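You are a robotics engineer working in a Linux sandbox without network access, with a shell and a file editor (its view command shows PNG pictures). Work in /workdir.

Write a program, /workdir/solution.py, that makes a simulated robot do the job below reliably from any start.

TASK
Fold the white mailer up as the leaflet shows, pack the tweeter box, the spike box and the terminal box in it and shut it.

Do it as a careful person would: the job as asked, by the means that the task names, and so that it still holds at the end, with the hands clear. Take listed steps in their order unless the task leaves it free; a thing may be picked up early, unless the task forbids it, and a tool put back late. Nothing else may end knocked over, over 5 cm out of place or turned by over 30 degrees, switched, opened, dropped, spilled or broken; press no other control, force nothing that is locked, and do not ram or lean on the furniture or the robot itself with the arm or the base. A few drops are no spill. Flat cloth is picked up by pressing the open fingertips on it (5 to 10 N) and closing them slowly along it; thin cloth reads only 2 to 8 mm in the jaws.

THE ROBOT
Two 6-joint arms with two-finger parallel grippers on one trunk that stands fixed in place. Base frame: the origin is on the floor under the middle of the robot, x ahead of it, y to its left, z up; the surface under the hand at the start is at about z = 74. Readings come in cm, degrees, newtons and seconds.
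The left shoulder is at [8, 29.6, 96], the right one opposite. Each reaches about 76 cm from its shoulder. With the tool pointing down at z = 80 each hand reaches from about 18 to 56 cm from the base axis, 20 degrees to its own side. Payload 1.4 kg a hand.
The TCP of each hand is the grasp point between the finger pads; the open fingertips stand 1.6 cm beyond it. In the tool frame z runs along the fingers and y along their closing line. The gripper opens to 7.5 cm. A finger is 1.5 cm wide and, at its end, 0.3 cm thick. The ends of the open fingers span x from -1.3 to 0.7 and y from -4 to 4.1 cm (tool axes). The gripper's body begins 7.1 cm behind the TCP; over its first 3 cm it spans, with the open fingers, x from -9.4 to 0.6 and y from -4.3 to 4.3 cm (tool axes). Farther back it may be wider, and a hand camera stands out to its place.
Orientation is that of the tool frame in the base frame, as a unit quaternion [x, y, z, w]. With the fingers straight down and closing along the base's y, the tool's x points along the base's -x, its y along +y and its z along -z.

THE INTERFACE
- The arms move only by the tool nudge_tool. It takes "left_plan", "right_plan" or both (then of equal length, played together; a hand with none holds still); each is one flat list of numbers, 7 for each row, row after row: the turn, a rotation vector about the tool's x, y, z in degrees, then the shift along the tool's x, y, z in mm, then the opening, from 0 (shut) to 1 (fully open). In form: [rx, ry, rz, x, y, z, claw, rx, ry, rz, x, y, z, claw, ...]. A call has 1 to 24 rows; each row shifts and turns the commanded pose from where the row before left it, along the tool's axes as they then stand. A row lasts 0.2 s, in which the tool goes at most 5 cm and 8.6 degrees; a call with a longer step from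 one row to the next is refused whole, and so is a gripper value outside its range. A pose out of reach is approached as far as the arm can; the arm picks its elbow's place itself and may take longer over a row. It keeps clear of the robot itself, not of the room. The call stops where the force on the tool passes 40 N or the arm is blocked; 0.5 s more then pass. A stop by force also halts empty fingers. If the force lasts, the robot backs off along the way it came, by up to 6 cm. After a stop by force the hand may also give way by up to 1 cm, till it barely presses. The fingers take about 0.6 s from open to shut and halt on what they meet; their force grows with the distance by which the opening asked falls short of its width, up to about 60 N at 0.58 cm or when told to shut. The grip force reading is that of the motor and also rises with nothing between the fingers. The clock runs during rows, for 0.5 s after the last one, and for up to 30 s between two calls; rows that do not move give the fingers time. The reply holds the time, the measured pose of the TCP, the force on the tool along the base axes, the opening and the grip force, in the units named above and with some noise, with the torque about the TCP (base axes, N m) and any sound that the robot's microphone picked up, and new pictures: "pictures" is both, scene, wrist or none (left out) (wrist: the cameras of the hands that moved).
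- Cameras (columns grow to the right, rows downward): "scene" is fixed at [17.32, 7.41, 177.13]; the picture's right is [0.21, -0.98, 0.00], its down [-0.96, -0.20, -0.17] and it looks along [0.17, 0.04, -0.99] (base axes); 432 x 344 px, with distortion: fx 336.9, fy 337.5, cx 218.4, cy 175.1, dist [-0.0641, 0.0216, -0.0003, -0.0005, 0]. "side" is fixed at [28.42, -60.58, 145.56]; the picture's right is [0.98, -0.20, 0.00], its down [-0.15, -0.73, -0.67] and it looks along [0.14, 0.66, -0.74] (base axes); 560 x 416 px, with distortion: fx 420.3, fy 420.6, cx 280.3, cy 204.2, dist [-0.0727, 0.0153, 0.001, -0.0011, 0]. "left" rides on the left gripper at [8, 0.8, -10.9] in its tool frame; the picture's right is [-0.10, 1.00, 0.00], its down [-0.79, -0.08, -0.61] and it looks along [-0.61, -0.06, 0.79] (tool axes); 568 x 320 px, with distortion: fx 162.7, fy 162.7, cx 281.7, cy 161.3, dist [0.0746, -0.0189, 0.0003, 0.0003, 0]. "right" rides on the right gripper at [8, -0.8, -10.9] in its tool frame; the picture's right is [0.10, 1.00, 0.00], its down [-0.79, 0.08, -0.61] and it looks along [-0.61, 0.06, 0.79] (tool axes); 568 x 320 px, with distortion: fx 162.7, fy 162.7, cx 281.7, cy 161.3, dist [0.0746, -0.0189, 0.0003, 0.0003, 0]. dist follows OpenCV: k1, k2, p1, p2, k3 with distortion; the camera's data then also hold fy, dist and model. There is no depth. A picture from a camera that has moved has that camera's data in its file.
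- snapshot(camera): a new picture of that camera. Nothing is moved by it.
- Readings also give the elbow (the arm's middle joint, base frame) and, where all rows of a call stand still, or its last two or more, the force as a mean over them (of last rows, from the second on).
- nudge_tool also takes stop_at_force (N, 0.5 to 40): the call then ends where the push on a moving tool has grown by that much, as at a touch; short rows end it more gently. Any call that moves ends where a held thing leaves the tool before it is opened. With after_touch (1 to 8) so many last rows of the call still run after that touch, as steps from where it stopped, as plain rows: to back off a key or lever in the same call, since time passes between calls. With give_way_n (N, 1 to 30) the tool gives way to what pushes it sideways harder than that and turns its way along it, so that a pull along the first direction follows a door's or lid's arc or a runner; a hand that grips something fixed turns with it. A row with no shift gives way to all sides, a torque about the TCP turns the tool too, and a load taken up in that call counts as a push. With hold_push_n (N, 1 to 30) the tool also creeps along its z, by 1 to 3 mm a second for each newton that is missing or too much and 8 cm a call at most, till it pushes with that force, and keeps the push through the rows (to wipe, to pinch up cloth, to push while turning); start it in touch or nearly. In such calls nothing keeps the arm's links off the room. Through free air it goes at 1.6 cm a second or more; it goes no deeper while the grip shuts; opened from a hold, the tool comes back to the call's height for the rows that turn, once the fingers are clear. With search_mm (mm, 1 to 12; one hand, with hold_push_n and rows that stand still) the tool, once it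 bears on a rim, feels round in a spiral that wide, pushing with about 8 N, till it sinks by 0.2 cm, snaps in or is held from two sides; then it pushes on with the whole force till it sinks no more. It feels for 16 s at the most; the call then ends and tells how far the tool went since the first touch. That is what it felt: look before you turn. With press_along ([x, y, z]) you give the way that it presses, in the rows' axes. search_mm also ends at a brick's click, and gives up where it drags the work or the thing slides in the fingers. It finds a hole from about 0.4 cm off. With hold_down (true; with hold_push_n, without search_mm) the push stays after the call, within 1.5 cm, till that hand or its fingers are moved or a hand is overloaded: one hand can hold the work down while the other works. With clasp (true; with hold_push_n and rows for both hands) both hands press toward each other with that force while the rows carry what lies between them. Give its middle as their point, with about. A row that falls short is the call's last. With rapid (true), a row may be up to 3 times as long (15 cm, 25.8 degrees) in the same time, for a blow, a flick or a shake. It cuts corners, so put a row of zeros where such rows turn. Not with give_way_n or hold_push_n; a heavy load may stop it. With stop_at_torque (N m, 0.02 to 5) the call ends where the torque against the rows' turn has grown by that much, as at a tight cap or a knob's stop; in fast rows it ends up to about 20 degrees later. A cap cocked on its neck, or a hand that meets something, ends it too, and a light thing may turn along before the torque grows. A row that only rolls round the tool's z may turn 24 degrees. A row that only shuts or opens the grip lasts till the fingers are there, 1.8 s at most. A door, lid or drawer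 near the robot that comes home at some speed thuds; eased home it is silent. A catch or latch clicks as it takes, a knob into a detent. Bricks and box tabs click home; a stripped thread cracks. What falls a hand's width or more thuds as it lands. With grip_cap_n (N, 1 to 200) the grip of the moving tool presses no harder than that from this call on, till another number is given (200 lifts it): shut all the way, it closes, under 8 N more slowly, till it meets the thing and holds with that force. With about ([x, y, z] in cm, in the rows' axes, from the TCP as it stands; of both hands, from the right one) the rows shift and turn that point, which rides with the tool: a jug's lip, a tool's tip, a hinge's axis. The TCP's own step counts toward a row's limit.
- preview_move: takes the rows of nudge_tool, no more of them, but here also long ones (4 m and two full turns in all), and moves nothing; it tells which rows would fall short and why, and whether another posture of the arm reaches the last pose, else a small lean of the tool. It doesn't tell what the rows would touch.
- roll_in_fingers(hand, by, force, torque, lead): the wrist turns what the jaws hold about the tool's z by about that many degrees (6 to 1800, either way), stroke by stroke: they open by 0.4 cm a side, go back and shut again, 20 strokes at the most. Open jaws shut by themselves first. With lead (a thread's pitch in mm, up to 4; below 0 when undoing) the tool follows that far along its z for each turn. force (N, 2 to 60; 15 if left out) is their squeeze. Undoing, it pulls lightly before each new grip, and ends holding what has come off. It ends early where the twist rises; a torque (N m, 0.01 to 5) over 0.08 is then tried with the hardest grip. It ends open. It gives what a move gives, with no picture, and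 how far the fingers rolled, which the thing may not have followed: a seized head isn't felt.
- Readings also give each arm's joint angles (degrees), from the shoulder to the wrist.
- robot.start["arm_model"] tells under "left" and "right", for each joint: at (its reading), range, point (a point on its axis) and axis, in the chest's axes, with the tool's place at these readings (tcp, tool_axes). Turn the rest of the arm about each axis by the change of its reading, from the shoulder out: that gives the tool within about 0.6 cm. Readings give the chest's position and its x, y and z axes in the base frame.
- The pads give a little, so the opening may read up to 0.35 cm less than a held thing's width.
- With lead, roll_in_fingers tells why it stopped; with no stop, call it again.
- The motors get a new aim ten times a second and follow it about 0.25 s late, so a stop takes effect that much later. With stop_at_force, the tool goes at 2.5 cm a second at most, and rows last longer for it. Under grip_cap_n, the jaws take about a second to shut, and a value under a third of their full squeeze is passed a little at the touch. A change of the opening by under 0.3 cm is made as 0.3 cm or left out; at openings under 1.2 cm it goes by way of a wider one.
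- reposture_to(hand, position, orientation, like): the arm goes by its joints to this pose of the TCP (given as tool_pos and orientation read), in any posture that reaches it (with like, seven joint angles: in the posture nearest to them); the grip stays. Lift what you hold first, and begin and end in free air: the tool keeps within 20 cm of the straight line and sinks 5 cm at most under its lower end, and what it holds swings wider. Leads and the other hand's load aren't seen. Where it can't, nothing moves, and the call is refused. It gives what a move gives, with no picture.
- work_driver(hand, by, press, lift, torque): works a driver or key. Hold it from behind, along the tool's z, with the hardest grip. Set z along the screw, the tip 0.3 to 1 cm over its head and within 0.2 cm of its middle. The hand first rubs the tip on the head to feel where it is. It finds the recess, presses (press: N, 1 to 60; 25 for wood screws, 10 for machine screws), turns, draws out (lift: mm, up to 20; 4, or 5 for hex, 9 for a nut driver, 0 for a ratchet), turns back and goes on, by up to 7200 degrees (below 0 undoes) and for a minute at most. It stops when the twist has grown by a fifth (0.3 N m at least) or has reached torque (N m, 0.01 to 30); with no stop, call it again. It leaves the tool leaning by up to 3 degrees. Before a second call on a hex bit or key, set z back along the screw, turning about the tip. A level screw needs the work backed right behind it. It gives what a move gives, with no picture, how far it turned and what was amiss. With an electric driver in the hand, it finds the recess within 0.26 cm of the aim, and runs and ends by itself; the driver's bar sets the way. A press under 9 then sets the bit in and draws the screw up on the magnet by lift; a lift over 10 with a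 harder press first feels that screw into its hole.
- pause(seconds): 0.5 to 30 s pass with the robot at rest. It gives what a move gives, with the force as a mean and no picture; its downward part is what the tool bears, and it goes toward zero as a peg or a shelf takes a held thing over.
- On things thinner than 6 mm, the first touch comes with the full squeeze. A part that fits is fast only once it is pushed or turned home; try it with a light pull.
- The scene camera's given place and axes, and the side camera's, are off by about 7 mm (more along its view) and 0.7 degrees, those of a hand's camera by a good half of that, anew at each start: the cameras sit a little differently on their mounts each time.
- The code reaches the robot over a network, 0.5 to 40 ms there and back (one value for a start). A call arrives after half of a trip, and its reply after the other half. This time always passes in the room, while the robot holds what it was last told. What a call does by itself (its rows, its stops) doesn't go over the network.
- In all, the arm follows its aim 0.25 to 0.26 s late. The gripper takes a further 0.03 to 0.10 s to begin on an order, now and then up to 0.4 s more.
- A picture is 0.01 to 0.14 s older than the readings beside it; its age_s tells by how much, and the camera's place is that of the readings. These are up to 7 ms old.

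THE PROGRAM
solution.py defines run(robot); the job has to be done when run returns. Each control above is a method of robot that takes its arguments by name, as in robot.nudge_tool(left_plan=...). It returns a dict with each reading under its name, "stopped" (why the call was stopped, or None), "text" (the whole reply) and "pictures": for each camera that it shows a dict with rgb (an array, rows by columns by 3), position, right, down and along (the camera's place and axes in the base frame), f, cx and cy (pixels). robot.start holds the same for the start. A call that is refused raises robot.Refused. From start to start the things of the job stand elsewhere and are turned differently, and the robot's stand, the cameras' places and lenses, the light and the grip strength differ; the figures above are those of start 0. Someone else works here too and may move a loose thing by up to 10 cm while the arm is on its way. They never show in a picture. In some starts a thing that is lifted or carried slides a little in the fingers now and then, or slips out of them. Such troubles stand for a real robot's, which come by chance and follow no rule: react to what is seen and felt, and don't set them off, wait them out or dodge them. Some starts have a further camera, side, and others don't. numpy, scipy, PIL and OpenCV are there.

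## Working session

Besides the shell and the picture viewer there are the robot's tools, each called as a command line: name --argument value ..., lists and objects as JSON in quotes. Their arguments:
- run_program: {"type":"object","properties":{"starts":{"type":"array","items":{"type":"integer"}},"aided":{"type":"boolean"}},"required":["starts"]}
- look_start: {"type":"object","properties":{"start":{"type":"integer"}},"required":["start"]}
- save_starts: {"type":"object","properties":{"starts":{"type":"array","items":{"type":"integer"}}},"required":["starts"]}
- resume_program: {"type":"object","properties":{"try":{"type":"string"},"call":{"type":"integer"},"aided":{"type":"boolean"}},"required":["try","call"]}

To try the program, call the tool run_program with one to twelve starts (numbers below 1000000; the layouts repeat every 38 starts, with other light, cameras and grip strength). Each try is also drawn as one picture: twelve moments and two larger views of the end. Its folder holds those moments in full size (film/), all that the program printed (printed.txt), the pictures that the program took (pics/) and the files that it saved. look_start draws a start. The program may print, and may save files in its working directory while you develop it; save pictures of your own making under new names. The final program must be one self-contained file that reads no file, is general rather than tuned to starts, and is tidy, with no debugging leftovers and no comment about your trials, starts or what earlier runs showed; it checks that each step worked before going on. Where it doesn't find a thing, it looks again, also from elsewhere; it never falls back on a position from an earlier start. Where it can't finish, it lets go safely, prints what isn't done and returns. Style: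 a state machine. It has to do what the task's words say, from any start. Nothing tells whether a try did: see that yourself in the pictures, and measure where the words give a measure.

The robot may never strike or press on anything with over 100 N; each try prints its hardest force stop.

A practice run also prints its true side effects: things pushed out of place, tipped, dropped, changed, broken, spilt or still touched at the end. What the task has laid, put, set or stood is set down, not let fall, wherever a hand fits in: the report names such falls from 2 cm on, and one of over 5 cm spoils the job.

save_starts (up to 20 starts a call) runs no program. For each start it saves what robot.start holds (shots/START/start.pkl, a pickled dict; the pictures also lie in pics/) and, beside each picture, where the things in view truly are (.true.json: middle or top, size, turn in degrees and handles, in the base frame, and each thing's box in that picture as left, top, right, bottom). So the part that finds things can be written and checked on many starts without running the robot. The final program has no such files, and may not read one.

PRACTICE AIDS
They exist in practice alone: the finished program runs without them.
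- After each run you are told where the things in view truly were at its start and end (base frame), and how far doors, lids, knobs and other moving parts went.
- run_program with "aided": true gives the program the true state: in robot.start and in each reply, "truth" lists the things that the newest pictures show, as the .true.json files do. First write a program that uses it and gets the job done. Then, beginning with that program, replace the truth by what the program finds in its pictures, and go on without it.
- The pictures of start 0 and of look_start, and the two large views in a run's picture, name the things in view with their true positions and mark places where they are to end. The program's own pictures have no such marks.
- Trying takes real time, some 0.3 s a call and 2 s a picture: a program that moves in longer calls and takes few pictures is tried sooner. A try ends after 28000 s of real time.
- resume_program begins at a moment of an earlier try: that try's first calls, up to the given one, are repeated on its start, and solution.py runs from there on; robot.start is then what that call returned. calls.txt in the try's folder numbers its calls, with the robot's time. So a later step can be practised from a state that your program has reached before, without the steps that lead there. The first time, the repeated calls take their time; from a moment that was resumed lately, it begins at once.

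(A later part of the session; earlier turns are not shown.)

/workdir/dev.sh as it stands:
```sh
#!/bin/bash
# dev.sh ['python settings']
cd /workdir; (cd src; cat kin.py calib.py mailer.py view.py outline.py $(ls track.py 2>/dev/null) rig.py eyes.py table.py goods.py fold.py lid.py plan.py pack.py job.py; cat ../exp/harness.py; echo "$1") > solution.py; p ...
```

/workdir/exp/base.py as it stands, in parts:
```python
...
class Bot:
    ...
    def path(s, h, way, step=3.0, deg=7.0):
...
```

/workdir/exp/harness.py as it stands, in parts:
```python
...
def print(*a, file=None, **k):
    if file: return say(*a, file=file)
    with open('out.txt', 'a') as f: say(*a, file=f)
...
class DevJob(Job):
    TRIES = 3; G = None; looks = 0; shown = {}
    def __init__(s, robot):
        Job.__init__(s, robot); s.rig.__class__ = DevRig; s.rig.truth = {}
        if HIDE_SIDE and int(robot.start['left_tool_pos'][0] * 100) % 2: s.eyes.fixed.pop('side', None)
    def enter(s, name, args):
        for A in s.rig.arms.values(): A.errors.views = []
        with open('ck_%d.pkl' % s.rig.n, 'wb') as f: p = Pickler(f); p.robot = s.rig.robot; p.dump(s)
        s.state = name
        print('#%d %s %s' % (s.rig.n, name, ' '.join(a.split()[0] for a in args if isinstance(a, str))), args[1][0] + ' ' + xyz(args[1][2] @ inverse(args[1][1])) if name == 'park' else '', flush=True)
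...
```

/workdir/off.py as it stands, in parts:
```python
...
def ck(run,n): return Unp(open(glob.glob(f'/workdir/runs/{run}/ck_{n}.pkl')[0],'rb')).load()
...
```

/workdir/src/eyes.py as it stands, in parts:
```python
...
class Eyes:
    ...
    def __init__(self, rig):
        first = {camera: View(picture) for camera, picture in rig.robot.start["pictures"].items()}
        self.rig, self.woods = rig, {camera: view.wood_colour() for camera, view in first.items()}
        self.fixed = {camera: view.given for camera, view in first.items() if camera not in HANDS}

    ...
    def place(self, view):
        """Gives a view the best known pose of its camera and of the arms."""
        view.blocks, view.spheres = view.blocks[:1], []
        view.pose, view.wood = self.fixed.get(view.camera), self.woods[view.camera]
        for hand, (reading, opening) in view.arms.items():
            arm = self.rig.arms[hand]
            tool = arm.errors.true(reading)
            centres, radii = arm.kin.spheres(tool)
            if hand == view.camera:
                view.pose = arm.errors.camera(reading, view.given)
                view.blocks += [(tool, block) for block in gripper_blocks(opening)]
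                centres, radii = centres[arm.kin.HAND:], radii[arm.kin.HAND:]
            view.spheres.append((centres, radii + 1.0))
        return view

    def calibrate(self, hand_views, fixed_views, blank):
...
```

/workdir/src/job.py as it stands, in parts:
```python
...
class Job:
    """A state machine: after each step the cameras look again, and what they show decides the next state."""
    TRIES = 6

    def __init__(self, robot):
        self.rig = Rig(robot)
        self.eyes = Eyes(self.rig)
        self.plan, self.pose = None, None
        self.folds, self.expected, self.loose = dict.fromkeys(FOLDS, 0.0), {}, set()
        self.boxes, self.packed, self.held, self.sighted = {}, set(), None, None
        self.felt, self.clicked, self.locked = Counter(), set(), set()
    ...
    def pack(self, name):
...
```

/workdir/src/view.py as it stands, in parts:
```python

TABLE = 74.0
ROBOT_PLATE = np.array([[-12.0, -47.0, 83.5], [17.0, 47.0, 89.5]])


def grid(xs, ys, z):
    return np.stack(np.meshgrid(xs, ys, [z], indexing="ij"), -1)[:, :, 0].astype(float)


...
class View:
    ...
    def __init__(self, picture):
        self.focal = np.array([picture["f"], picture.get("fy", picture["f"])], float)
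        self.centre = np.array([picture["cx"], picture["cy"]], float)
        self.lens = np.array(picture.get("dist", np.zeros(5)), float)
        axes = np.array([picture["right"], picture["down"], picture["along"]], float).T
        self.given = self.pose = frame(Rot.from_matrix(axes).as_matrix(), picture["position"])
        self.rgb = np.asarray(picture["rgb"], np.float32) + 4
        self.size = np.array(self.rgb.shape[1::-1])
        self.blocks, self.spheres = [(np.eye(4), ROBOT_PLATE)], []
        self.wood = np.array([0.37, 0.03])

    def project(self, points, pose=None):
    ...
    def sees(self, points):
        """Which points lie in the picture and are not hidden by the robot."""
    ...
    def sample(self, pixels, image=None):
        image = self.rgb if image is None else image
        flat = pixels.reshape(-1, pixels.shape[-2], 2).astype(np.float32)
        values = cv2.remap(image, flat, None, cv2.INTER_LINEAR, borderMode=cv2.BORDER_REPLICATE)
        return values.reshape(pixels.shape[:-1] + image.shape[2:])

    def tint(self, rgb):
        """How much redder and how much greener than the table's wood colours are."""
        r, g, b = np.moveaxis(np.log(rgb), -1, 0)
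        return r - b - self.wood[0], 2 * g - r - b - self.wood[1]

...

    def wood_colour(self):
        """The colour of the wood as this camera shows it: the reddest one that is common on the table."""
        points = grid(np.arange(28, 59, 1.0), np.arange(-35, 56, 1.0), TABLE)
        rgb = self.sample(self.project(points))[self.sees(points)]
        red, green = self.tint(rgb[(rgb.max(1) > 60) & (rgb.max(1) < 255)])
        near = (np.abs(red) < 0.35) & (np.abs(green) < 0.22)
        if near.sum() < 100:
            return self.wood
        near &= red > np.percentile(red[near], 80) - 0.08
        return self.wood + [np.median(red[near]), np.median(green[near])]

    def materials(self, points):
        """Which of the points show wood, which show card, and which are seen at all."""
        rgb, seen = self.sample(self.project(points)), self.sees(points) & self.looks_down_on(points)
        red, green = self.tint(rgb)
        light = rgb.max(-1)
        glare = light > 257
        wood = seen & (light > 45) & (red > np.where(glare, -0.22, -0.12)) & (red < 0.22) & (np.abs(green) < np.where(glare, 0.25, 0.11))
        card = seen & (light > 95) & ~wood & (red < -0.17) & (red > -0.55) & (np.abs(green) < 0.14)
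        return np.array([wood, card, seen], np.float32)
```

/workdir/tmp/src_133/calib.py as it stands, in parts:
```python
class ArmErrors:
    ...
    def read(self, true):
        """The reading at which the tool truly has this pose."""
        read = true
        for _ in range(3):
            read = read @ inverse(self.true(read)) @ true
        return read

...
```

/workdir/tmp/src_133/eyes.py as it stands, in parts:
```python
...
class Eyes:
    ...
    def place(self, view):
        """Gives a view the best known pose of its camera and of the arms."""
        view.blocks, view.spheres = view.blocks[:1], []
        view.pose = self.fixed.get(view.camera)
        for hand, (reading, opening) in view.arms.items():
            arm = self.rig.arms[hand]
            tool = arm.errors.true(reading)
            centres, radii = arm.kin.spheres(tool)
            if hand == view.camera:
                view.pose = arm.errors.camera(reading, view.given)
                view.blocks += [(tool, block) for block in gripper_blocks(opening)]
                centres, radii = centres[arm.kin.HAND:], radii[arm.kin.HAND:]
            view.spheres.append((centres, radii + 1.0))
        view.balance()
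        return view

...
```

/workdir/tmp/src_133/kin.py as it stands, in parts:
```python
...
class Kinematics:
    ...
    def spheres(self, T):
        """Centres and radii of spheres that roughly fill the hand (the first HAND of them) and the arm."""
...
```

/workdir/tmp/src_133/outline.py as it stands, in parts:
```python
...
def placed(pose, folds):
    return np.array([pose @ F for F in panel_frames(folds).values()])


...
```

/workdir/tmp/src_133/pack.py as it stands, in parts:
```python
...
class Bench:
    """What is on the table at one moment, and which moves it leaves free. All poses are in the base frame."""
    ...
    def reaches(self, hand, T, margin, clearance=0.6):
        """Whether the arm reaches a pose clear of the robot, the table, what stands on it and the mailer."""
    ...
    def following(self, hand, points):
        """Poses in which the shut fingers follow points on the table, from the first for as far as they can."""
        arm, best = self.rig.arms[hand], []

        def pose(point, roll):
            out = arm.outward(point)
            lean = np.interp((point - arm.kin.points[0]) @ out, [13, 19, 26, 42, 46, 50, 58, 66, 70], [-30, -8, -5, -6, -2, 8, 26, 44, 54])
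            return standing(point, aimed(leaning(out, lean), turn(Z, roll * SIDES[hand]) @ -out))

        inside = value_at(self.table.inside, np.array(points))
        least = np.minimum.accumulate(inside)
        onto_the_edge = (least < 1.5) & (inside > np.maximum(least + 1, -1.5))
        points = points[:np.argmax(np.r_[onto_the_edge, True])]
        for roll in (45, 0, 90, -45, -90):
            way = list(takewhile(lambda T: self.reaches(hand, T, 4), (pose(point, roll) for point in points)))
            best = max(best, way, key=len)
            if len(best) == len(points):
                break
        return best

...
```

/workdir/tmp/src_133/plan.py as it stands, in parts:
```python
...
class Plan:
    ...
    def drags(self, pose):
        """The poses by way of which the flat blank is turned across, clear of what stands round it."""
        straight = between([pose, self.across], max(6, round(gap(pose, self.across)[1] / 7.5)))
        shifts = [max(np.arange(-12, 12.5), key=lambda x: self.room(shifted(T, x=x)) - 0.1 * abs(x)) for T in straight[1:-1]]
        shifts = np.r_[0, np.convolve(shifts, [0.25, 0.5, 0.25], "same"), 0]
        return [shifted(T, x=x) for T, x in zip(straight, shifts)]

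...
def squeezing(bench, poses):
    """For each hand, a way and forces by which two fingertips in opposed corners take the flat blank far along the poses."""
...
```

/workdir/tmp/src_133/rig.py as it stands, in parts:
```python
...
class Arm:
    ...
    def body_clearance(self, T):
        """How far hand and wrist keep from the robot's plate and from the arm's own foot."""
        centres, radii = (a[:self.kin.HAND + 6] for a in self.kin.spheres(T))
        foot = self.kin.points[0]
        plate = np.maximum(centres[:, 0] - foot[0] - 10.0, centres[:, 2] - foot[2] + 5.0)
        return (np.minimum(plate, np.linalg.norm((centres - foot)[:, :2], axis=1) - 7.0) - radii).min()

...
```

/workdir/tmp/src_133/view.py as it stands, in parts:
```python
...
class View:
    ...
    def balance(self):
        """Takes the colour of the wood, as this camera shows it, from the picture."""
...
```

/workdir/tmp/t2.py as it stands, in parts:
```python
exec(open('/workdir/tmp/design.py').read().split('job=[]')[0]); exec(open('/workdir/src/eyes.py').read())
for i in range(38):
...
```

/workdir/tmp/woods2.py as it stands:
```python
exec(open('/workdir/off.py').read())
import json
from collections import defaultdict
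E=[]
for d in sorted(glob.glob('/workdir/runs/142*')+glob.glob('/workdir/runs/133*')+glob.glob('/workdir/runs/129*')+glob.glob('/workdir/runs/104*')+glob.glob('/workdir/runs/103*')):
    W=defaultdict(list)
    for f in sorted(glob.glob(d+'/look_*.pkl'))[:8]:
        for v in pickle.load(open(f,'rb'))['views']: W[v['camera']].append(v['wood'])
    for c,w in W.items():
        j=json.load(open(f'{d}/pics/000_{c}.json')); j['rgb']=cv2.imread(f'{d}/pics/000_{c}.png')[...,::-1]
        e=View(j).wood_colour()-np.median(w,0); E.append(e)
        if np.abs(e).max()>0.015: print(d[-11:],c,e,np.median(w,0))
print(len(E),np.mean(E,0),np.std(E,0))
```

```bash
cd /workdir; python3 - <<'P'
p='src/view.py'; t=open(p).read()
a=t.index('    def wood_colour(self'); b=t.index('    def materials')
t=t[:a]+'''    def balance(self, guess, spread):
        """Takes the colour of the wood from the picture: the reddest common one on the table that is near a guess."""
        self.wood = guess
        points = grid(np.arange(34, 59, 1.0), np.arange(-40, 56, 1.0), TABLE)
        rgb = self.sample(self.project(points))[self.sees(points)]
        red, green = self.tint(rgb[(rgb.max(1) > 60) & (rgb.max(1) < 255)])
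        near = (np.abs(red) < spread) & (np.abs(green) < 0.65 * spread)
        if near.sum() > 100:
            near &= red > np.percentile(red[near], 80) - 0.08
            self.wood = guess + [np.median(red[near]), np.median(green[near])]
        return self.wood

'''+t[b:]
t=t.replace("        self.wood = np.array([0.37, 0.03])\n","        self.wood = WOOD\n").replace("TABLE = 74.0\n","TABLE = 74.0\nWOOD = np.array([0.39, 0.03])\n")
open(p,'w').write(t)
p='src/eyes.py'; t=open(p).read()
t=t.replace("view.wood_colour()","view.balance(WOOD, 0.35)")
t=t.replace('''        view.pose, view.wood = self.fixed.get(view.camera), self.woods[view.camera]
''','''        view.pose = self.fixed.get(view.camera)
''')
t=t.replace('''            view.spheres.append((centres, radii + 1.0))
''','''            view.spheres.append((centres, radii + 1.0))
        view.balance(self.woods[view.camera], 0.1)
''')
open(p,'w').write(t)
p='src/pack.py'; t=open(p).read()
t=t.replace("self.reaches(hand, T, 4), (pose","self.reaches(hand, T, 4, 1.4 + 0.7 * self.caution), (pose")
open(p,'w').write(t)
P
sed -i 's/View(j).wood_colour()/View(j).balance(WOOD,0.35)/; s/>0.015/>0.025/' tmp/woods2.py; python3 tmp/woods2.py
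cat > tmp/sq.py <<'P'
exec(open('/workdir/off.py').read())
import re
old=Bench.reaches
for d in sorted(glob.glob('/workdir/runs/142*')+glob.glob('/workdir/runs/133*')+glob.glob('/workdir/runs/129*')+glob.glob('/workdir/runs/104*')+glob.glob('/workdir/runs/103*')):
    o=[]
    for n in re.findall(r'#(\d+) turn_blank',open(d+'/out.txt').read())[:2]:
        try: job=ck(os.path.basename(d),int(n))
        except Exception as e: o.append('X'); continue
        job.rig.work=np.eye(4); r=[]; poses=job.plan.drags(job.pose)
        for c in (-0.8/0.7,0,1):
            b=Bench(job.rig,job.plan.table,placed(job.pose,job.folds),job.boxes,c)
            try:
                W=squeezing(b,poses); r.append('%d(%.1f)'%(len(W['left'][0])-1,min(job.rig.arms[h].body_clearance(job.rig.arms[h].errors.read(T)) for h in W for T in W[h][0])))
            except Trouble: r.append('-')
        if len(set(r))>1 or '-' in r: o.append('#%s of %d: '%(n,len(poses))+' '.join(r))
    if o: print(d[-11:],' | '.join(o),flush=True)
P
time python3 tmp/sq.py
```

```text
103_start15 left [-0.03  0.  ] [ 0.28 -0.  ]
142_start84 left [-0.03 -0.  ] [0.51 0.09]
142_start85 scene [-0.03 -0.01] [0.46 0.01]
142_start85 left [-0.03  0.  ] [0.42 0.05]
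142_start88 right [-0.03 -0.  ] [0.4  0.01]
142_start90 left [-0.03 -0.  ] [0.45 0.05]
221 [-0.  0.] [0.01 0.  ]
103_start15 #193 of 21: 17(0.8) 14(6.7) 14(6.7)
103_start21 #160 of 17: 16(0.9) 15(2.3) 15(2.3)
/103_start6 #135 of 20: 20(1.7) 20(1.7) 19(3.7)
/103_start8 #177 of 15: 13(1.0) 12(3.0) 12(3.0)
104_start56 #176 of 13: 13(1.2) 13(1.8) 13(2.6)
129_start45 #176 of 15: 12(1.9) 12(1.9) 11(3.4)
129_start73 #192 of 14: 12(1.6) 12(1.6) 11(3.1)
133_start73 #192 of 14: 12(1.6) 12(1.6) 11(3.1)
133_start83 #175 of 15: 12(1.7) 12(1.7) 11(3.4)
142_start83 #146 of 15: 12(1.7) 12(1.7) 11(3.4)
142_start84 #179 of 16: 14(1.0) 13(2.7) 13(2.7)
142_start91 #202 of 21: 17(0.6) 14(6.5) 14(6.5) | #243 of 21: 17(0.6) 14(6.5) 14(6.5)
real	7m23.335s
user	7m23.136s
sys	0m0.161s
```

```bash
cd /workdir; sed -i 's/    TRIES = 6/    TRIES = 8/' src/job.py; sed -i 's/TRIES = 3; G/TRIES = 5; G/' exp/harness.py; ./dev.sh "HIDE_SIDE=True"
```

```text
(no output)
```

run_program --starts '[91,94,95,96,97,98,99,100,101,102,103,104]' --aided true

```text
start 91: the program ran to its end; ended at 308 s after 231 calls; force stops 0; side effects: none; picture: runs/145_start91/film.png
truly, at the start (base frame, cm): white mailer middle [33.0, 17.2, 74.1], turned -148.0 degrees; tweeter box middle [21.7, 39.7, 74.9], turned 135.0 degrees; white mailer inside top [33.3, 16.9, 74.3], turned -148.0 degrees; spike box middle [30.0, -25.3, 74.8], turned -4.0 degrees; terminal box middle [23.0, -12.7, 74.8], turned -76.0 degrees; white mailer front wall middle [28.0, 25.3, 74.1], turned to 0.0 degrees (shut 90.0, open 0.0); white mailer right lid wing middle [32.9, -5.1, 74.1], turned to 0.0 degrees (shut 90.0, open 0.0); white mailer right back ear middle [27.2, 2.6, 74.1], turned to 0.0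 degrees (shut 90.0, open 0.0); white mailer left front ear middle [38.8, 31.9, 74.1], turned to -0.0 degrees (shut 90.0, open 0.0); white mailer left outer wall middle [44.9, 24.6, 74.1], turned to -0.0 degrees (shut 90.0, open 0.0); white mailer right wall top middle [17.7, 7.8, 74.1], turned to 0.0 degrees (shut 90.0, open 0.0); white mailer right outer wall middle [21.1, 9.9, 74.1], turned to -0.0 degrees (shut 90.0, open 0.0); white mailer right front ear middle [17.3, 18.6, 74.1], turned to -0.0 degrees (shut 90.0, open 0.0); white mailer right inner wall middle [14.4, 5.7, 74.1], turned to 0.0 degrees (shut 90.0, open 0.0); white mailer back wall middle [38.1, 9.1, 74.1], turned to -0.0 degrees (shut 90.0, open 0.0); white mailer left wall top middle [48.3, 26.7, 74.1], turned to 0.0 degrees (shut 90.0, open 0.0)
truly, at the end (base frame, cm): white mailer middle [43.9, -25.4, 77.1], turned -165.0 degrees; tweeter box middle [29.6, 45.0, 74.9], turned -148.0 degrees; white mailer inside top [44.0, -25.8, 77.3], turned -165.0 degrees; spike box middle [30.4, -31.2, 74.8], turned -2.0 degrees; terminal box middle [59.9, -29.1, 74.8], turned -179.0 degrees; white mailer right outer wall middle [30.4, -29.1, 77.0], turned to -1.5 degrees (shut 90.0, open 0.0); white mailer right front ear middle [29.3, -19.9, 75.0], turned to 0.7 degrees (shut 90.0, open 0.0); white mailer right wall top middle [26.6, -30.2, 76.9], turned to -0.5 degrees (shut 90.0, open 0.0); white mailer right back ear middle [34.1, -37.5, 79.5], turned to 0.3 degrees (shut 90.0, open 0.0); white mailer front wall middle [41.5, -16.5, 74.9], turned to 2.0 degrees (shut 90.0, open 0.0); white mailer right inner wall middle [22.8, -31.2, 76.8], turned to -0.3 degrees (shut 90.0, open 0.0); white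 mailer back wall middle [46.3, -34.4, 79.5], turned to 1.8 degrees (shut 90.0, open 0.0); white mailer right lid wing middle [37.2, -46.2, 81.9], turned to -1.0 degrees (shut 90.0, open 0.0); white mailer lid middle [48.7, -43.1, 82.0], turned to -0.7 degrees (shut 90.0, open 0.0); white mailer left front ear middle [53.7, -13.3, 75.0], turned to 1.2 degrees (shut 90.0, open 0.0); white mailer left outer wall middle [57.4, -21.8, 77.1], turned to -0.0 degrees (shut 90.0, open 0.0)
truly, parts that move: white mailer front wall turns from 90 (shut) to 0 (open) degrees: 0 at the start, 0 to 2 on the way, 2 at the end; white mailer right lid wing turns from 90 (shut) to 0 (open) degrees: 0 at the start, -4.9 to 3.6 on the way, -1 at the end; white mailer right back ear turns from 90 (shut) to 0 (open) degrees: 0 at the start, -8.2 to 1.8 on the way, 0.3 at the end; white mailer left front ear turns from 90 (shut) to 0 (open) degrees: -0 at the start, -0 to 1.2 on the way, 1.2 at the end; white mailer left outer wall turns from 90 (shut) to 0 (open) degrees: -0 at the start, -0.3 to 0.1 on the way, -0 at the end; white mailer right wall top turns from 90 (shut) to 0 (open) degrees: 0 at the start, -0.5 to 0.5 on the way, -0.5 at the end; white mailer right outer wall turns from 90 (shut) to 0 (open) degrees: -0 at the start, -1.5 to 0.3 on the way, -1.5 at the end; white mailer right front ear turns from 90 (shut) to 0 (open) degrees: -0 at the start, -0 to 1.3 on the way, 0.7 at the end
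GIVE UP the mailer is not to be seen lying on the table

start 94: the program ran to its end; ended at 956 s after 601 calls; force stops 0; side effects: none; picture: runs/145_start94/film.png
truly, at the start (base frame, cm): white mailer middle [26.4, -9.7, 74.1], turned -88.0 degrees; tweeter box middle [37.6, 36.4, 74.9], turned 179.0 degrees; white mailer inside top [26.8, -9.7, 74.3], turned -88.0 degrees; spike box middle [47.3, -27.8, 74.8], turned 13.0 degrees; terminal box middle [40.8, -35.8, 74.8], turned 15.0 degrees; white mailer left outer wall middle [25.8, 4.3, 74.1], turned to -0.0 degrees (shut 90.0, open 0.0); white mailer left wall top middle [25.7, 8.3, 74.1], turned to 0.0 degrees (shut 90.0, open 0.0); white mailer right wall top middle [27.2, -27.7, 74.1], turned to 0.0 degrees (shut 90.0, open 0.0); white mailer right outer wall middle [27.0, -23.7, 74.1], turned to -0.0 degrees (shut 90.0, open 0.0); white mailer right inner wall middle [27.3, -31.6, 74.1], turned to 0.0 degrees (shut 90.0, open 0.0); white mailer left inner wall middle [25.5, 12.2, 74.1], turned to 0.0 degrees (shut 90.0, open 0.0); white mailer left back ear middle [35.3, 3.3, 74.1], turned to 0.0 degrees (shut 90.0, open 0.0); white mailer right back ear middle [36.3, -21.9, 74.1], turned to 0.0 degrees (shut 90.0, open 0.0); white mailer left front ear middle [16.5, 2.5, 74.1], turned to -0.0 degrees (shut 90.0, open 0.0); white mailer right front ear middle [17.5, -22.7, 74.1], turned to -0.0 degrees (shut 90.0, open 0.0); white mailer back wall middle [36.0, -9.3, 74.1], turned to -0.0 degrees (shut 90.0, open 0.0)
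truly, at the end (base frame, cm): white mailer right wall top middle [39.8, -10.6, 81.5], turned to 79.0 degrees (shut 90.0, open 0.0); white mailer left wall top middle [39.5, 9.4, 81.5], turned to 78.7 degrees (shut 90.0, open 0.0); white mailer right outer wall middle [39.8, -10.9, 77.8], turned to 89.7 degrees (shut 90.0, open 0.0); white mailer left outer wall middle [39.5, 9.8, 77.8], turned to 89.7 degrees (shut 90.0, open 0.0); white mailer right inner wall middle [39.8, -10.2, 78.0], turned to 100.3 degrees (shut 90.0, open 0.0); white mailer right lid wing middle [39.9, -9.6, 78.5], turned to 93.0 degrees (shut 90.0, open 0.0); white mailer left inner wall middle [39.5, 9.1, 78.0], turned to 100.6 degrees (shut 90.0, open 0.0); white mailer left lid wing middle [39.6, 8.5, 78.5], turned to 92.1 degrees (shut 90.0, open 0.0); white mailer lid middle [39.7, -0.6, 81.2], turned to 91.3 degrees (shut 90.0, open 0.0); white mailer front wall middle [33.7, -0.7, 77.8], turned to 89.3 degrees (shut 90.0, open 0.0); white mailer back wall middle [45.5, -0.5, 77.8], turned to 91.0 degrees (shut 90.0, open 0.0); red plug middle [43.8, -60.6, 74.7], turned -90.0 degrees; red lead middle [31.4, -63.0, 74.3]; red plug middle [43.8, -65.4, 74.7], turned -90.0 degrees
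truly, parts that move: white mailer left outer wall turns from 90 (shut) to 0 (open) degrees: -0 at the start, -0 to 90.4 on the way, 89.7 at the end; white mailer left wall top turns from 90 (shut) to 0 (open) degrees: 0 at the start, -0.6 to 81.3 on the way, 78.7 at the end; white mailer right wall top turns from 90 (shut) to 0 (open) degrees: 0 at the start, -0.5 to 80.7 on the way, 79 at the end; white mailer right outer wall turns from 90 (shut) to 0 (open) degrees: -0 at the start, -0.1 to 90.4 on the way, 89.7 at the end; white mailer right inner wall turns from 90 (shut) to 0 (open) degrees: 0 at the start, -0.1 to 131.8 on the way, 100.3 at the end; white mailer left inner wall turns from 90 (shut) to 0 (open) degrees: 0 at the start, 0 to 132.2 on the way, 100.6 at the end; white mailer left back ear turns from 90 (shut) to 0 (open) degrees: 0 at the start, -74.1 to 152.7 on the way, 89.5 at the end; white mailer right back ear turns from 90 (shut) to 0 (open) degrees: 0 at the start, -74.1 to 154.8 on the way, 89.5 at the end
DONE

start 95: the program ran to its end; ended at 954 s after 601 calls; force stops 0; side effects: none; picture: runs/145_start95/film.png
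truly, at the start (base frame, cm): white mailer middle [38.4, -12.6, 74.1], turned -70.0 degrees; tweeter box middle [30.1, 23.4, 74.9], turned 128.0 degrees; white mailer inside top [38.8, -12.4, 74.3], turned -70.0 degrees; spike box middle [37.0, -37.1, 74.8], turned -83.0 degrees; terminal box middle [38.7, -48.0, 74.8], turned -96.0 degrees; white mailer left wall top middle [32.3, 4.4, 74.1], turned to 0.0 degrees (shut 90.0, open 0.0); white mailer left outer wall middle [33.7, 0.6, 74.1], turned to -0.0 degrees (shut 90.0, open 0.0); white mailer left front ear middle [25.3, -3.9, 74.1], turned to -0.0 degrees (shut 90.0, open 0.0); white mailer left inner wall middle [31.0, 8.0, 74.1], turned to 0.0 degrees (shut 90.0, open 0.0); white mailer left back ear middle [43.0, 2.5, 74.1], turned to 0.0 degrees (shut 90.0, open 0.0); white mailer right front ear middle [33.8, -27.7, 74.1], turned to -0.0 degrees (shut 90.0, open 0.0); white mailer front wall middle [29.5, -15.8, 74.1], turned to -0.0 degrees (shut 90.0, open 0.0); white mailer right outer wall middle [43.2, -25.7, 74.1], turned to -0.0 degrees (shut 90.0, open 0.0); white mailer right wall top middle [44.5, -29.5, 74.1], turned to 0.0 degrees (shut 90.0, open 0.0); white mailer right inner wall middle [45.8, -33.2, 74.1], turned to 0.0 degrees (shut 90.0, open 0.0); white mailer back wall middle [47.4, -9.3, 74.1], turned to -0.0 degrees (shut 90.0, open 0.0)
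truly, at the end (base frame, cm): white mailer right wall top middle [38.6, -10.0, 81.5], turned to 78.8 degrees (shut 90.0, open 0.0); white mailer left wall top middle [39.3, 10.0, 81.5], turned to 85.2 degrees (shut 90.0, open 0.0); white mailer left outer wall middle [39.3, 10.4, 77.8], turned to 89.6 degrees (shut 90.0, open 0.0); white mailer right outer wall middle [38.6, -10.3, 77.8], turned to 89.7 degrees (shut 90.0, open 0.0); white mailer right inner wall middle [38.6, -9.6, 78.0], turned to 100.6 degrees (shut 90.0, open 0.0); white mailer left inner wall middle [39.3, 9.6, 77.9], turned to 94.3 degrees (shut 90.0, open 0.0); white mailer right lid wing middle [38.8, -9.1, 78.5], turned to 92.0 degrees (shut 90.0, open 0.0); white mailer left lid wing middle [39.4, 9.1, 78.5], turned to 92.9 degrees (shut 90.0, open 0.0); white mailer lid middle [39.0, 0.0, 81.2], turned to 91.3 degrees (shut 90.0, open 0.0); white mailer front wall middle [33.0, 0.2, 77.8], turned to 89.3 degrees (shut 90.0, open 0.0); white mailer tuck flap middle [33.3, 0.2, 77.7], turned to 88.4 degrees (shut 90.0, open 0.0); white mailer back wall middle [44.8, -0.2, 77.8], turned to 91.0 degrees (shut 90.0, open 0.0); red plug middle [48.8, -65.6, 74.7], turned -90.0 degrees; red lead middle [36.4, -68.0, 74.3]
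truly, parts that move: white mailer left wall top turns from 90 (shut) to 0 (open) degrees: 0 at the start, -0.7 to 86.6 on the way, 85.2 at the end; white mailer left outer wall turns from 90 (shut) to 0 (open) degrees: -0 at the start, -0.1 to 90.4 on the way, 89.6 at the end; white mailer left front ear turns from 90 (shut) to 0 (open) degrees: -0 at the start, -31.5 to 153.1 on the way, 89.5 at the end; white mailer left inner wall turns from 90 (shut) to 0 (open) degrees: 0 at the start, 0 to 131.6 on the way, 94.3 at the end; white mailer left back ear turns from 90 (shut) to 0 (open) degrees: 0 at the start, -73.5 to 151.8 on the way, 89.5 at the end; white mailer right front ear turns from 90 (shut) to 0 (open) degrees: -0 at the start, -31.5 to 157.8 on the way, 89.5 at the end; white mailer front wall turns from 90 (shut) to 0 (open) degrees: -0 at the start, -0 to 148.2 on the way, 89.3 at the end; white mailer right outer wall turns from 90 (shut) to 0 (open) degrees: -0 at the start, -0 to 90.4 on the way, 89.7 at the end
DONE

start 96: the program ran to its end; ended at 756 s after 432 calls; force stops 0; side effects: none; picture: runs/145_start96/film.png
truly, at the start (base frame, cm): white mailer middle [42.9, 3.5, 74.1], turned -96.0 degrees; tweeter box middle [39.1, 43.6, 74.9], turned -133.0 degrees; white mailer inside top [43.3, 3.5, 74.3], turned -96.0 degrees; spike box middle [55.1, -19.1, 74.8], turned -92.0 degrees; terminal box middle [65.3, -34.3, 74.8], turned 180.0 degrees; white mailer left front ear middle [34.9, 17.1, 74.1], turned to -0.0 degrees (shut 90.0, open 0.0); red lead middle [41.4, -57.9, 74.3]; white mailer left outer wall middle [44.4, 17.4, 74.1], turned to -0.0 degrees (shut 90.0, open 0.0); white mailer left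 wall top middle [44.8, 21.4, 74.1], turned to 0.0 degrees (shut 90.0, open 0.0); white mailer left inner wall middle [45.3, 25.3, 74.1], turned to 0.0 degrees (shut 90.0, open 0.0); white mailer front wall middle [33.5, 4.5, 74.1], turned to -0.0 degrees (shut 90.0, open 0.0); white mailer left back ear middle [53.6, 15.1, 74.1], turned to 0.0 degrees (shut 90.0, open 0.0); red plug middle [53.9, -55.5, 74.7], turned -90.0 degrees; red plug middle [53.9, -60.3, 74.7], turned -90.0 degrees; white mailer back wall middle [52.4, 2.5, 74.1], turned to -0.0 degrees (shut 90.0, open 0.0); white mailer right front ear middle [32.2, -8.1, 74.1], turned to -0.0 degrees (shut 90.0, open 0.0)
truly, at the end (base frame, cm): white mailer middle [39.2, 0.0, 74.1], turned -89.0 degrees; tweeter box middle [39.1, 43.6, 74.9], turned -133.0 degrees; white mailer inside top [39.6, 0.0, 74.3], turned -89.0 degrees; spike box middle [39.1, -12.5, 74.8], turned -179.0 degrees; terminal box middle [65.3, -34.3, 74.8], turned 180.0 degrees; white mailer left lid wing middle [47.1, 12.0, 86.8], turned to 0.0 degrees (shut 90.0, open 0.0); white mailer right lid wing middle [47.3, -11.8, 86.8], turned to 0.0 degrees (shut 90.0, open 0.0); white mailer right wall top middle [39.3, -10.0, 81.5], turned to 81.5 degrees (shut 90.0, open 0.0); white mailer left wall top middle [39.1, 10.0, 81.5], turned to 81.2 degrees (shut 90.0, open 0.0); white mailer right outer wall middle [39.3, -10.3, 77.8], turned to 89.7 degrees (shut 90.0, open 0.0); white mailer left outer wall middle [39.1, 10.4, 77.8], turned to 89.7 degrees (shut 90.0, open 0.0); white mailer right inner wall middle [39.3, -9.6, 78.0], turned to 97.9 degrees (shut 90.0, open 0.0); white mailer left inner wall middle [39.1, 9.7, 78.0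], turned to 98.1 degrees (shut 90.0, open 0.0); white mailer right back ear middle [42.6, -10.0, 77.7], turned to 89.5 degrees (shut 90.0, open 0.0); white mailer left back ear middle [42.4, 10.1, 77.7], turned to 89.5 degrees (shut 90.0, open 0.0); white mailer lid middle [47.2, 0.1, 86.8], turned to -19.8 degrees (shut 90.0, open 0.0)
truly, parts that move: white mailer left front ear turns from 90 (shut) to 0 (open) degrees: -0 at the start, -48.9 to 158.9 on the way, 89.5 at the end; white mailer left outer wall turns from 90 (shut) to 0 (open) degrees: -0 at the start, -0.1 to 90.4 on the way, 89.7 at the end; white mailer left wall top turns from 90 (shut) to 0 (open) degrees: 0 at the start, -0.7 to 81.2 on the way, 81.2 at the end; white mailer left inner wall turns from 90 (shut) to 0 (open) degrees: 0 at the start, 0 to 131 on the way, 98.1 at the end; white mailer front wall turns from 90 (shut) to 0 (open) degrees: -0 at the start, -0 to 152.9 on the way, 89.3 at the end; white mailer left back ear turns from 90 (shut) to 0 (open) degrees: 0 at the start, -72.1 to 153.8 on the way, 89.5 at the end; white mailer back wall turns from 90 (shut) to 0 (open) degrees: -0 at the start, -0 to 159.5 on the way, 89.2 at the end; white mailer right front ear turns from 90 (shut) to 0 (open) degrees: -0 at the start, -48.9 to 157 on the way, 89.5 at the end
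GIVE UP pack failed again and again

start 97: the program ran to its end; ended at 242 s after 252 calls; force stops 0; side effects: none; picture: runs/145_start97/film.png
truly, at the start (base frame, cm): white mailer middle [26.9, 14.0, 74.1], turned -122.0 degrees; tweeter box middle [34.4, 53.5, 74.9], turned -172.0 degrees; white mailer inside top [27.2, 13.8, 74.3], turned -122.0 degrees; spike box middle [23.9, -18.8, 74.8], turned -10.0 degrees; terminal box middle [51.9, -22.2, 74.8], turned -167.0 degrees; white mailer right back ear middle [28.2, -1.7, 74.1], turned to 0.0 degrees (shut 90.0, open 0.0); white mailer left outer wall middle [34.2, 26.0, 74.1], turned to -0.0 degrees (shut 90.0, open 0.0); white mailer left front ear middle [25.5, 29.7, 74.1], turned to -0.0 degrees (shut 90.0, open 0.0); white mailer left wall top middle [36.3, 29.3, 74.1], turned to 0.0 degrees (shut 90.0, open 0.0); white mailer right outer wall middle [19.5, 2.1, 74.1], turned to -0.0 degrees (shut 90.0, open 0.0); white mailer right wall top middle [17.4, -1.3, 74.1], turned to 0.0 degrees (shut 90.0, open 0.0); white mailer right lid wing middle [36.7, -6.1, 74.1], turned to 0.0 degrees (shut 90.0, open 0.0); white mailer left inner wall middle [38.4, 32.7, 74.1], turned to 0.0 degrees (shut 90.0, open 0.0); white mailer right inner wall middle [15.3, -4.6, 74.1], turned to 0.0 degrees (shut 90.0, open 0.0); white mailer front wall middle [18.7, 19.0, 74.1], turned to -0.0 degrees (shut 90.0, open 0.0); white mailer left back ear middle [41.5, 19.9, 74.1], turned to 0.0 degrees (shut 90.0, open 0.0)
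truly, at the end (base frame, cm): white mailer middle [26.7, 13.6, 74.2], turned -122.0 degrees; tweeter box middle [34.4, 53.5, 74.9], turned -172.0 degrees; white mailer inside top [27.0, 13.4, 74.3], turned -122.0 degrees; spike box middle [32.8, -2.4, 75.1], turned 41.0 degrees; terminal box middle [51.9, -22.2, 74.8], turned -167.0 degrees; white mailer left wall top middle [36.3, 28.9, 74.2], turned to 0.0 degrees (shut 90.0, open 0.0); white mailer left outer wall middle [34.1, 25.5, 74.2], turned to -0.0 degrees (shut 90.0, open 0.0); white mailer left inner wall middle [38.3, 32.2, 74.2], turned to 0.0 degrees (shut 90.0, open 0.0); white mailer left front ear middle [25.4, 29.3, 74.2], turned to -0.0 degrees (shut 90.0, open 0.0); white mailer left back ear middle [41.4, 19.3, 74.2], turned to 0.0 degrees (shut 90.0, open 0.0); red plug middle [38.9, -45.5, 74.7], turned -90.0 degrees; white mailer front wall middle [18.6, 18.7, 74.2], turned to 0.0 degrees (shut 90.0, open 0.0); white mailer back wall middle [34.8, 8.5, 74.2], turned to -0.0 degrees (shut 90.0, open 0.0); red lead middle [26.4, -48.0, 74.3]; white mailer left lid wing middle [49.1, 13.7, 74.2], turned to 0.0 degrees (shut 90.0, open 0.0); red plug middle [38.9, -50.3, 74.7], turned -90.0 degrees
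truly, parts that move: white mailer right back ear turns from 90 (shut) to 0 (open) degrees: 0 at the start, -0.1 to 0.1 on the way, -0 at the end; white mailer left outer wall turns from 90 (shut) to 0 (open) degrees: -0 at the start, -0 to -0 on the way, -0 at the end; white mailer left front ear turns from 90 (shut) to 0 (open) degrees: -0 at the start, -0 to -0 on the way, -0 at the end; white mailer left wall top turns from 90 (shut) to 0 (open) degrees: 0 at the start, 0 to 0 on the way, 0 at the end; white mailer right outer wall turns from 90 (shut) to 0 (open) degrees: -0 at the start, -0 to -0 on the way, 0 at the end; white mailer right wall top turns from 90 (shut) to 0 (open) degrees: 0 at the start, 0 to 0 on the way, -0 at the end; white mailer right lid wing turns from 90 (shut) to 0 (open) degrees: 0 at the start, 0 to 0.2 on the way, -0 at the end; white mailer left inner wall turns from 90 (shut) to 0 (open) degrees: 0 at the start, 0 to 0 on the way, 0 at the end
GIVE UP park failed again and again

start 98: the program ran to its end; ended at 887 s after 518 calls; force stops 0; side effects: none; picture: runs/145_start98/film.png
truly, at the start (base frame, cm): white mailer middle [33.1, -0.4, 74.1], turned -83.0 degrees; tweeter box middle [29.0, 45.1, 74.9], turned -101.0 degrees; white mailer inside top [33.5, -0.3, 74.3], turned -83.0 degrees; spike box middle [29.6, -32.2, 74.8], turned 34.0 degrees; terminal box middle [47.8, -26.8, 74.8], turned 146.0 degrees; white mailer right wall top middle [35.4, -18.2, 74.1], turned to 0.0 degrees (shut 90.0, open 0.0); white mailer left outer wall middle [31.3, 13.5, 74.1], turned to -0.0 degrees (shut 90.0, open 0.0); white mailer right inner wall middle [36.0, -22.1, 74.1], turned to 0.0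 degrees (shut 90.0, open 0.0); white mailer right outer wall middle [34.9, -14.3, 74.1], turned to -0.0 degrees (shut 90.0, open 0.0); white mailer left wall top middle [30.8, 17.5, 74.1], turned to 0.0 degrees (shut 90.0, open 0.0); white mailer left front ear middle [22.2, 11.0, 74.1], turned to -0.0 degrees (shut 90.0, open 0.0); white mailer left back ear middle [40.9, 13.4, 74.1], turned to 0.0 degrees (shut 90.0, open 0.0); white mailer right front ear middle [25.4, -14.1, 74.1], turned to -0.0 degrees (shut 90.0, open 0.0); white mailer left inner wall middle [30.3, 21.4, 74.1], turned to 0.0 degrees (shut 90.0, open 0.0); white mailer right back ear middle [44.1, -11.7, 74.1], turned to 0.0 degrees (shut 90.0, open 0.0); white mailer front wall middle [23.7, -1.6, 74.1], turned to -0.0 degrees (shut 90.0, open 0.0)
truly, at the end (base frame, cm): white mailer middle [38.5, -0.3, 74.1], turned -91.0 degrees; tweeter box middle [38.9, 0.2, 75.2], turned 178.0 degrees; white mailer inside top [38.9, -0.3, 74.3], turned -91.0 degrees; spike box middle [39.0, 5.8, 75.1], turned -1.0 degrees; terminal box middle [38.3, -5.8, 75.1], turned -180.0 degrees; white mailer left wall top middle [38.7, 9.7, 81.5], turned to 77.3 degrees (shut 90.0, open 0.0); white mailer right wall top middle [38.3, -10.3, 81.5], turned to 87.1 degrees (shut 90.0, open 0.0); white mailer left front ear middle [35.4, 9.8, 77.7], turned to 89.5 degrees (shut 90.0, open 0.0); white mailer left outer wall middle [38.7, 10.1, 77.8], turned to 89.7 degrees (shut 90.0, open 0.0); white mailer right outer wall middle [38.3, -10.6, 77.8], turned to 89.6 degrees (shut 90.0, open 0.0); white mailer right front ear middle [35.0, -10.2, 77.7], turned to 89.5 degrees (shut 90.0, open 0.0); white mailer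 left inner wall middle [38.7, 9.4, 78.0], turned to 102.0 degrees (shut 90.0, open 0.0); white mailer left lid wing middle [38.8, 8.8, 78.5], turned to 91.7 degrees (shut 90.0, open 0.0); white mailer right inner wall middle [38.3, -9.9, 77.9], turned to 92.3 degrees (shut 90.0, open 0.0); white mailer right lid wing middle [38.5, -9.4, 78.5], turned to 92.8 degrees (shut 90.0, open 0.0); white mailer right back ear middle [41.5, -10.4, 77.6], turned to 89.5 degrees (shut 90.0, open 0.0)
truly, parts that move: white mailer right wall top turns from 90 (shut) to 0 (open) degrees: 0 at the start, -0.6 to 88.7 on the way, 87.1 at the end; white mailer left outer wall turns from 90 (shut) to 0 (open) degrees: -0 at the start, -0.1 to 90.4 on the way, 89.7 at the end; white mailer right inner wall turns from 90 (shut) to 0 (open) degrees: 0 at the start, 0 to 128.6 on the way, 92.3 at the end; white mailer right outer wall turns from 90 (shut) to 0 (open) degrees: -0 at the start, -0.1 to 90.4 on the way, 89.6 at the end; white mailer left wall top turns from 90 (shut) to 0 (open) degrees: 0 at the start, -0.6 to 80.3 on the way, 77.3 at the end; white mailer left front ear turns from 90 (shut) to 0 (open) degrees: -0 at the start, -43.9 to 154.1 on the way, 89.5 at the end; white mailer left back ear turns from 90 (shut) to 0 (open) degrees: 0 at the start, -72.3 to 153.2 on the way, 89.6 at the end; white mailer right front ear turns from 90 (shut) to 0 (open) degrees: -0 at the start, -43.9 to 158.6 on the way, 89.5 at the end
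DONE

start 99: the program ran to its end; ended at 1001 s after 643 calls; force stops 0; side effects: none; picture: runs/145_start99/film.png
truly, at the start (base frame, cm): white mailer middle [51.0, 17.0, 74.1], turned 42.0 degrees; tweeter box middle [42.4, 53.2, 74.9], turned 56.0 degrees; white mailer inside top [50.7, 17.3, 74.3], turned 42.0 degrees; spike box middle [50.7, -18.9, 74.8], turned 72.0 degrees; terminal box middle [63.0, -5.5, 74.8], turned -98.0 degrees; white mailer left lid wing middle [29.4, 23.0, 74.1], turned to 0.0 degrees (shut 90.0, open 0.0); white mailer left back ear middle [35.3, 15.5, 74.1], turned to 0.0 degrees (shut 90.0, open 0.0); white mailer lid middle [38.2, 31.0, 74.1], turned to -0.0 degrees (shut 90.0, open 0.0); white mailer back wall middle [44.5, 24.1, 74.1], turned to -0.0 degrees (shut 90.0, open 0.0); white mailer left inner wall middle [34.8, 2.3, 74.1], turned to 0.0 degrees (shut 90.0, open 0.0); white mailer tuck flap middle [32.2, 37.7, 74.1], turned to -0.0 degrees (shut 90.0, open 0.0); white mailer left wall top middle [37.7, 4.9, 74.1], turned to 0.0 degrees (shut 90.0, open 0.0); white mailer left outer wall middle [40.6, 7.6, 74.1], turned to -0.0 degrees (shut 90.0, open 0.0); white mailer right lid wing middle [47.1, 39.1, 74.1], turned to 0.0 degrees (shut 90.0, open 0.0); white mailer left front ear middle [48.0, 1.6, 74.1], turned to -0.0 degrees (shut 90.0, open 0.0); white mailer right back ear middle [54.0, 32.5, 74.1], turned to 0.0 degrees (shut 90.0, open 0.0)
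truly, at the end (base frame, cm): white mailer right wall top middle [41.3, -10.4, 81.5], turned to 79.4 degrees (shut 90.0, open 0.0); white mailer left wall top middle [41.5, 9.7, 81.5], turned to 79.0 degrees (shut 90.0, open 0.0); white mailer right outer wall middle [41.3, -10.7, 77.8], turned to 89.7 degrees (shut 90.0, open 0.0); white mailer left outer wall middle [41.5, 10.0, 77.8], turned to 89.7 degrees (shut 90.0, open 0.0); white mailer right inner wall middle [41.3, -10.0, 78.0], turned to 99.9 degrees (shut 90.0, open 0.0); white mailer right lid wing middle [41.5, -9.4, 78.5], turned to 92.9 degrees (shut 90.0, open 0.0); white mailer left inner wall middle [41.5, 9.3, 78.0], turned to 100.3 degrees (shut 90.0, open 0.0); white mailer lid middle [41.4, -0.4, 81.2], turned to 91.3 degrees (shut 90.0, open 0.0); red lead middle [46.4, -53.0, 74.3]; white mailer front wall middle [35.4, -0.3, 77.8], turned to 89.3 degrees (shut 90.0, open 0.0); white mailer back wall middle [47.2, -0.4, 77.8], turned to 91.0 degrees (shut 90.0, open 0.0); red plug middle [58.8, -50.6, 74.7], turned -90.0 degrees; red plug middle [58.8, -55.4, 74.7], turned -90.0 degrees
truly, parts that move: white mailer left lid wing turns from 90 (shut) to 0 (open) degrees: 0 at the start, 0 to 166.6 on the way, 92.1 at the end; white mailer left back ear turns from 90 (shut) to 0 (open) degrees: 0 at the start, -71.7 to 154.3 on the way, 89.5 at the end; white mailer lid turns from 90 (shut) to 0 (open) degrees: -0 at the start, -41.1 to 91.3 on the way, 91.3 at the end; white mailer back wall turns from 90 (shut) to 0 (open) degrees: -0 at the start, -0 to 159.4 on the way, 91 at the end; white mailer left inner wall turns from 90 (shut) to 0 (open) degrees: 0 at the start, -0.1 to 131.7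 on the way, 100.3 at the end; white mailer tuck flap turns from 90 (shut) to 0 (open) degrees: -0 at the start, -4.3 to 118.5 on the way, 88.4 at the end; white mailer left wall top turns from 90 (shut) to 0 (open) degrees: 0 at the start, -0.3 to 80.3 on the way, 79 at the end; white mailer left outer wall turns from 90 (shut) to 0 (open) degrees: -0 at the start, -14.5 to 90.4 on the way, 89.7 at the end
DONE

start 100: the program ran to its end; ended at 1084 s after 699 calls; force stops 0; side effects: none; picture: runs/145_start100/film.png
truly, at the start (base frame, cm): white mailer middle [29.2, 10.9, 74.1], turned -94.0 degrees; tweeter box middle [24.1, 39.3, 74.9], turned -47.0 degrees; white mailer inside top [29.6, 10.9, 74.3], turned -94.0 degrees; spike box middle [40.3, -29.3, 74.8], turned -136.0 degrees; terminal box middle [53.2, -22.4, 74.8], turned 88.0 degrees; white mailer back wall middle [38.8, 10.2, 74.1], turned to -0.0 degrees (shut 90.0, open 0.0); white mailer left back ear middle [39.6, 22.8, 74.1], turned to 0.0 degrees (shut 90.0, open 0.0); white mailer left outer wall middle [30.3, 24.8, 74.1], turned to -0.0 degrees (shut 90.0, open 0.0); white mailer left wall top middle [30.6, 28.8, 74.1], turned to 0.0 degrees (shut 90.0, open 0.0); white mailer lid middle [48.1, 9.4, 74.1], turned to -0.0 degrees (shut 90.0, open 0.0); white mailer left lid wing middle [49.0, 21.3, 74.1], turned to 0.0 degrees (shut 90.0, open 0.0); white mailer right wall top middle [27.9, -7.0, 74.1], turned to 0.0 degrees (shut 90.0, open 0.0); white mailer right inner wall middle [27.6, -11.0, 74.1], turned to 0.0 degrees (shut 90.0, open 0.0); white mailer right outer wall middle [28.2, -3.1, 74.1], turned to -0.0 degrees (shut 90.0, open 0.0); white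 mailer front wall middle [19.7, 11.6, 74.1], turned to -0.0 degrees (shut 90.0, open 0.0); white mailer left front ear middle [20.8, 24.2, 74.1], turned to -0.0 degrees (shut 90.0, open 0.0)
truly, at the end (base frame, cm): white mailer right wall top middle [40.8, -9.4, 81.5], turned to 86.5 degrees (shut 90.0, open 0.0); white mailer left wall top middle [39.4, 10.6, 81.5], turned to 86.8 degrees (shut 90.0, open 0.0); white mailer right outer wall middle [40.8, -9.8, 77.8], turned to 89.6 degrees (shut 90.0, open 0.0); white mailer left outer wall middle [39.4, 10.9, 77.8], turned to 89.6 degrees (shut 90.0, open 0.0); white mailer right inner wall middle [40.8, -9.1, 77.9], turned to 93.0 degrees (shut 90.0, open 0.0); white mailer right lid wing middle [40.9, -8.5, 78.5], turned to 92.7 degrees (shut 90.0, open 0.0); white mailer left inner wall middle [39.5, 10.2, 77.9], turned to 92.6 degrees (shut 90.0, open 0.0); white mailer left lid wing middle [39.6, 9.6, 78.5], turned to 93.0 degrees (shut 90.0, open 0.0); red plug middle [43.8, -50.6, 74.7], turned -90.0 degrees; red lead middle [31.4, -53.0, 74.3]; white mailer lid middle [40.1, 0.6, 81.2], turned to 91.3 degrees (shut 90.0, open 0.0); white mailer front wall middle [34.2, 0.2, 77.8], turned to 89.3 degrees (shut 90.0, open 0.0); white mailer tuck flap middle [34.5, 0.2, 77.7], turned to 88.4 degrees (shut 90.0, open 0.0); red plug middle [43.8, -55.4, 74.7], turned -90.0 degrees; white mailer back wall middle [45.9, 1.0, 77.8], turned to 91.0 degrees (shut 90.0, open 0.0); test amplifier middle [58.5, -55.5, 77.7], turned -90.0 degrees
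truly, parts that move: white mailer back wall turns from 90 (shut) to 0 (open) degrees: -0 at the start, -0.1 to 159.9 on the way, 91 at the end; white mailer left back ear turns from 90 (shut) to 0 (open) degrees: 0 at the start, -73.1 to 153.1 on the way, 89.5 at the end; white mailer left outer wall turns from 90 (shut) to 0 (open) degrees: -0 at the start, -0.1 to 90.4 on the way, 89.6 at the end; white mailer left wall top turns from 90 (shut) to 0 (open) degrees: 0 at the start, -0.7 to 88.7 on the way, 86.8 at the end; white mailer lid turns from 90 (shut) to 0 (open) degrees: -0 at the start, -42.3 to 91.3 on the way, 91.3 at the end; white mailer left lid wing turns from 90 (shut) to 0 (open) degrees: 0 at the start, 0 to 166.8 on the way, 93 at the end; white mailer right wall top turns from 90 (shut) to 0 (open) degrees: 0 at the start, -0.7 to 88.6 on the way, 86.5 at the end; white mailer right inner wall turns from 90 (shut) to 0 (open) degrees: 0 at the start, 0 to 130.7 on the way, 93 at the end
DONE

start 101: the program ran to its end; ended at 949 s after 546 calls; force stops 0; side effects: none; picture: runs/145_start101/film.png
truly, at the start (base frame, cm): white mailer middle [29.2, -3.5, 74.1], turned -102.0 degrees; tweeter box middle [32.2, 35.4, 74.9], turned 160.0 degrees; white mailer inside top [29.6, -3.6, 74.3], turned -102.0 degrees; spike box middle [30.0, -36.7, 74.8], turned 110.0 degrees; terminal box middle [56.9, -39.1, 74.8], turned 147.0 degrees; white mailer right wall top middle [25.6, -21.1, 74.1], turned to 0.0 degrees (shut 90.0, open 0.0); white mailer left front ear middle [22.5, 10.8, 74.1], turned to -0.0 degrees (shut 90.0, open 0.0); white mailer right inner wall middle [24.8, -25.0, 74.1], turned to 0.0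 degrees (shut 90.0, open 0.0); white mailer left outer wall middle [32.0, 10.2, 74.1], turned to -0.0 degrees (shut 90.0, open 0.0); white mailer right back ear middle [35.9, -17.8, 74.1], turned to 0.0 degrees (shut 90.0, open 0.0); white mailer right outer wall middle [26.4, -17.2, 74.1], turned to -0.0 degrees (shut 90.0, open 0.0); white mailer front wall middle [19.9, -1.6, 74.1], turned to -0.0 degrees (shut 90.0, open 0.0); white mailer left wall top middle [32.8, 14.1, 74.1], turned to 0.0 degrees (shut 90.0, open 0.0); white mailer left back ear middle [41.0, 7.0, 74.1], turned to 0.0 degrees (shut 90.0, open 0.0); white mailer left inner wall middle [33.6, 18.0, 74.1], turned to 0.0 degrees (shut 90.0, open 0.0); white mailer right lid wing middle [45.3, -19.0, 74.1], turned to 0.0 degrees (shut 90.0, open 0.0)
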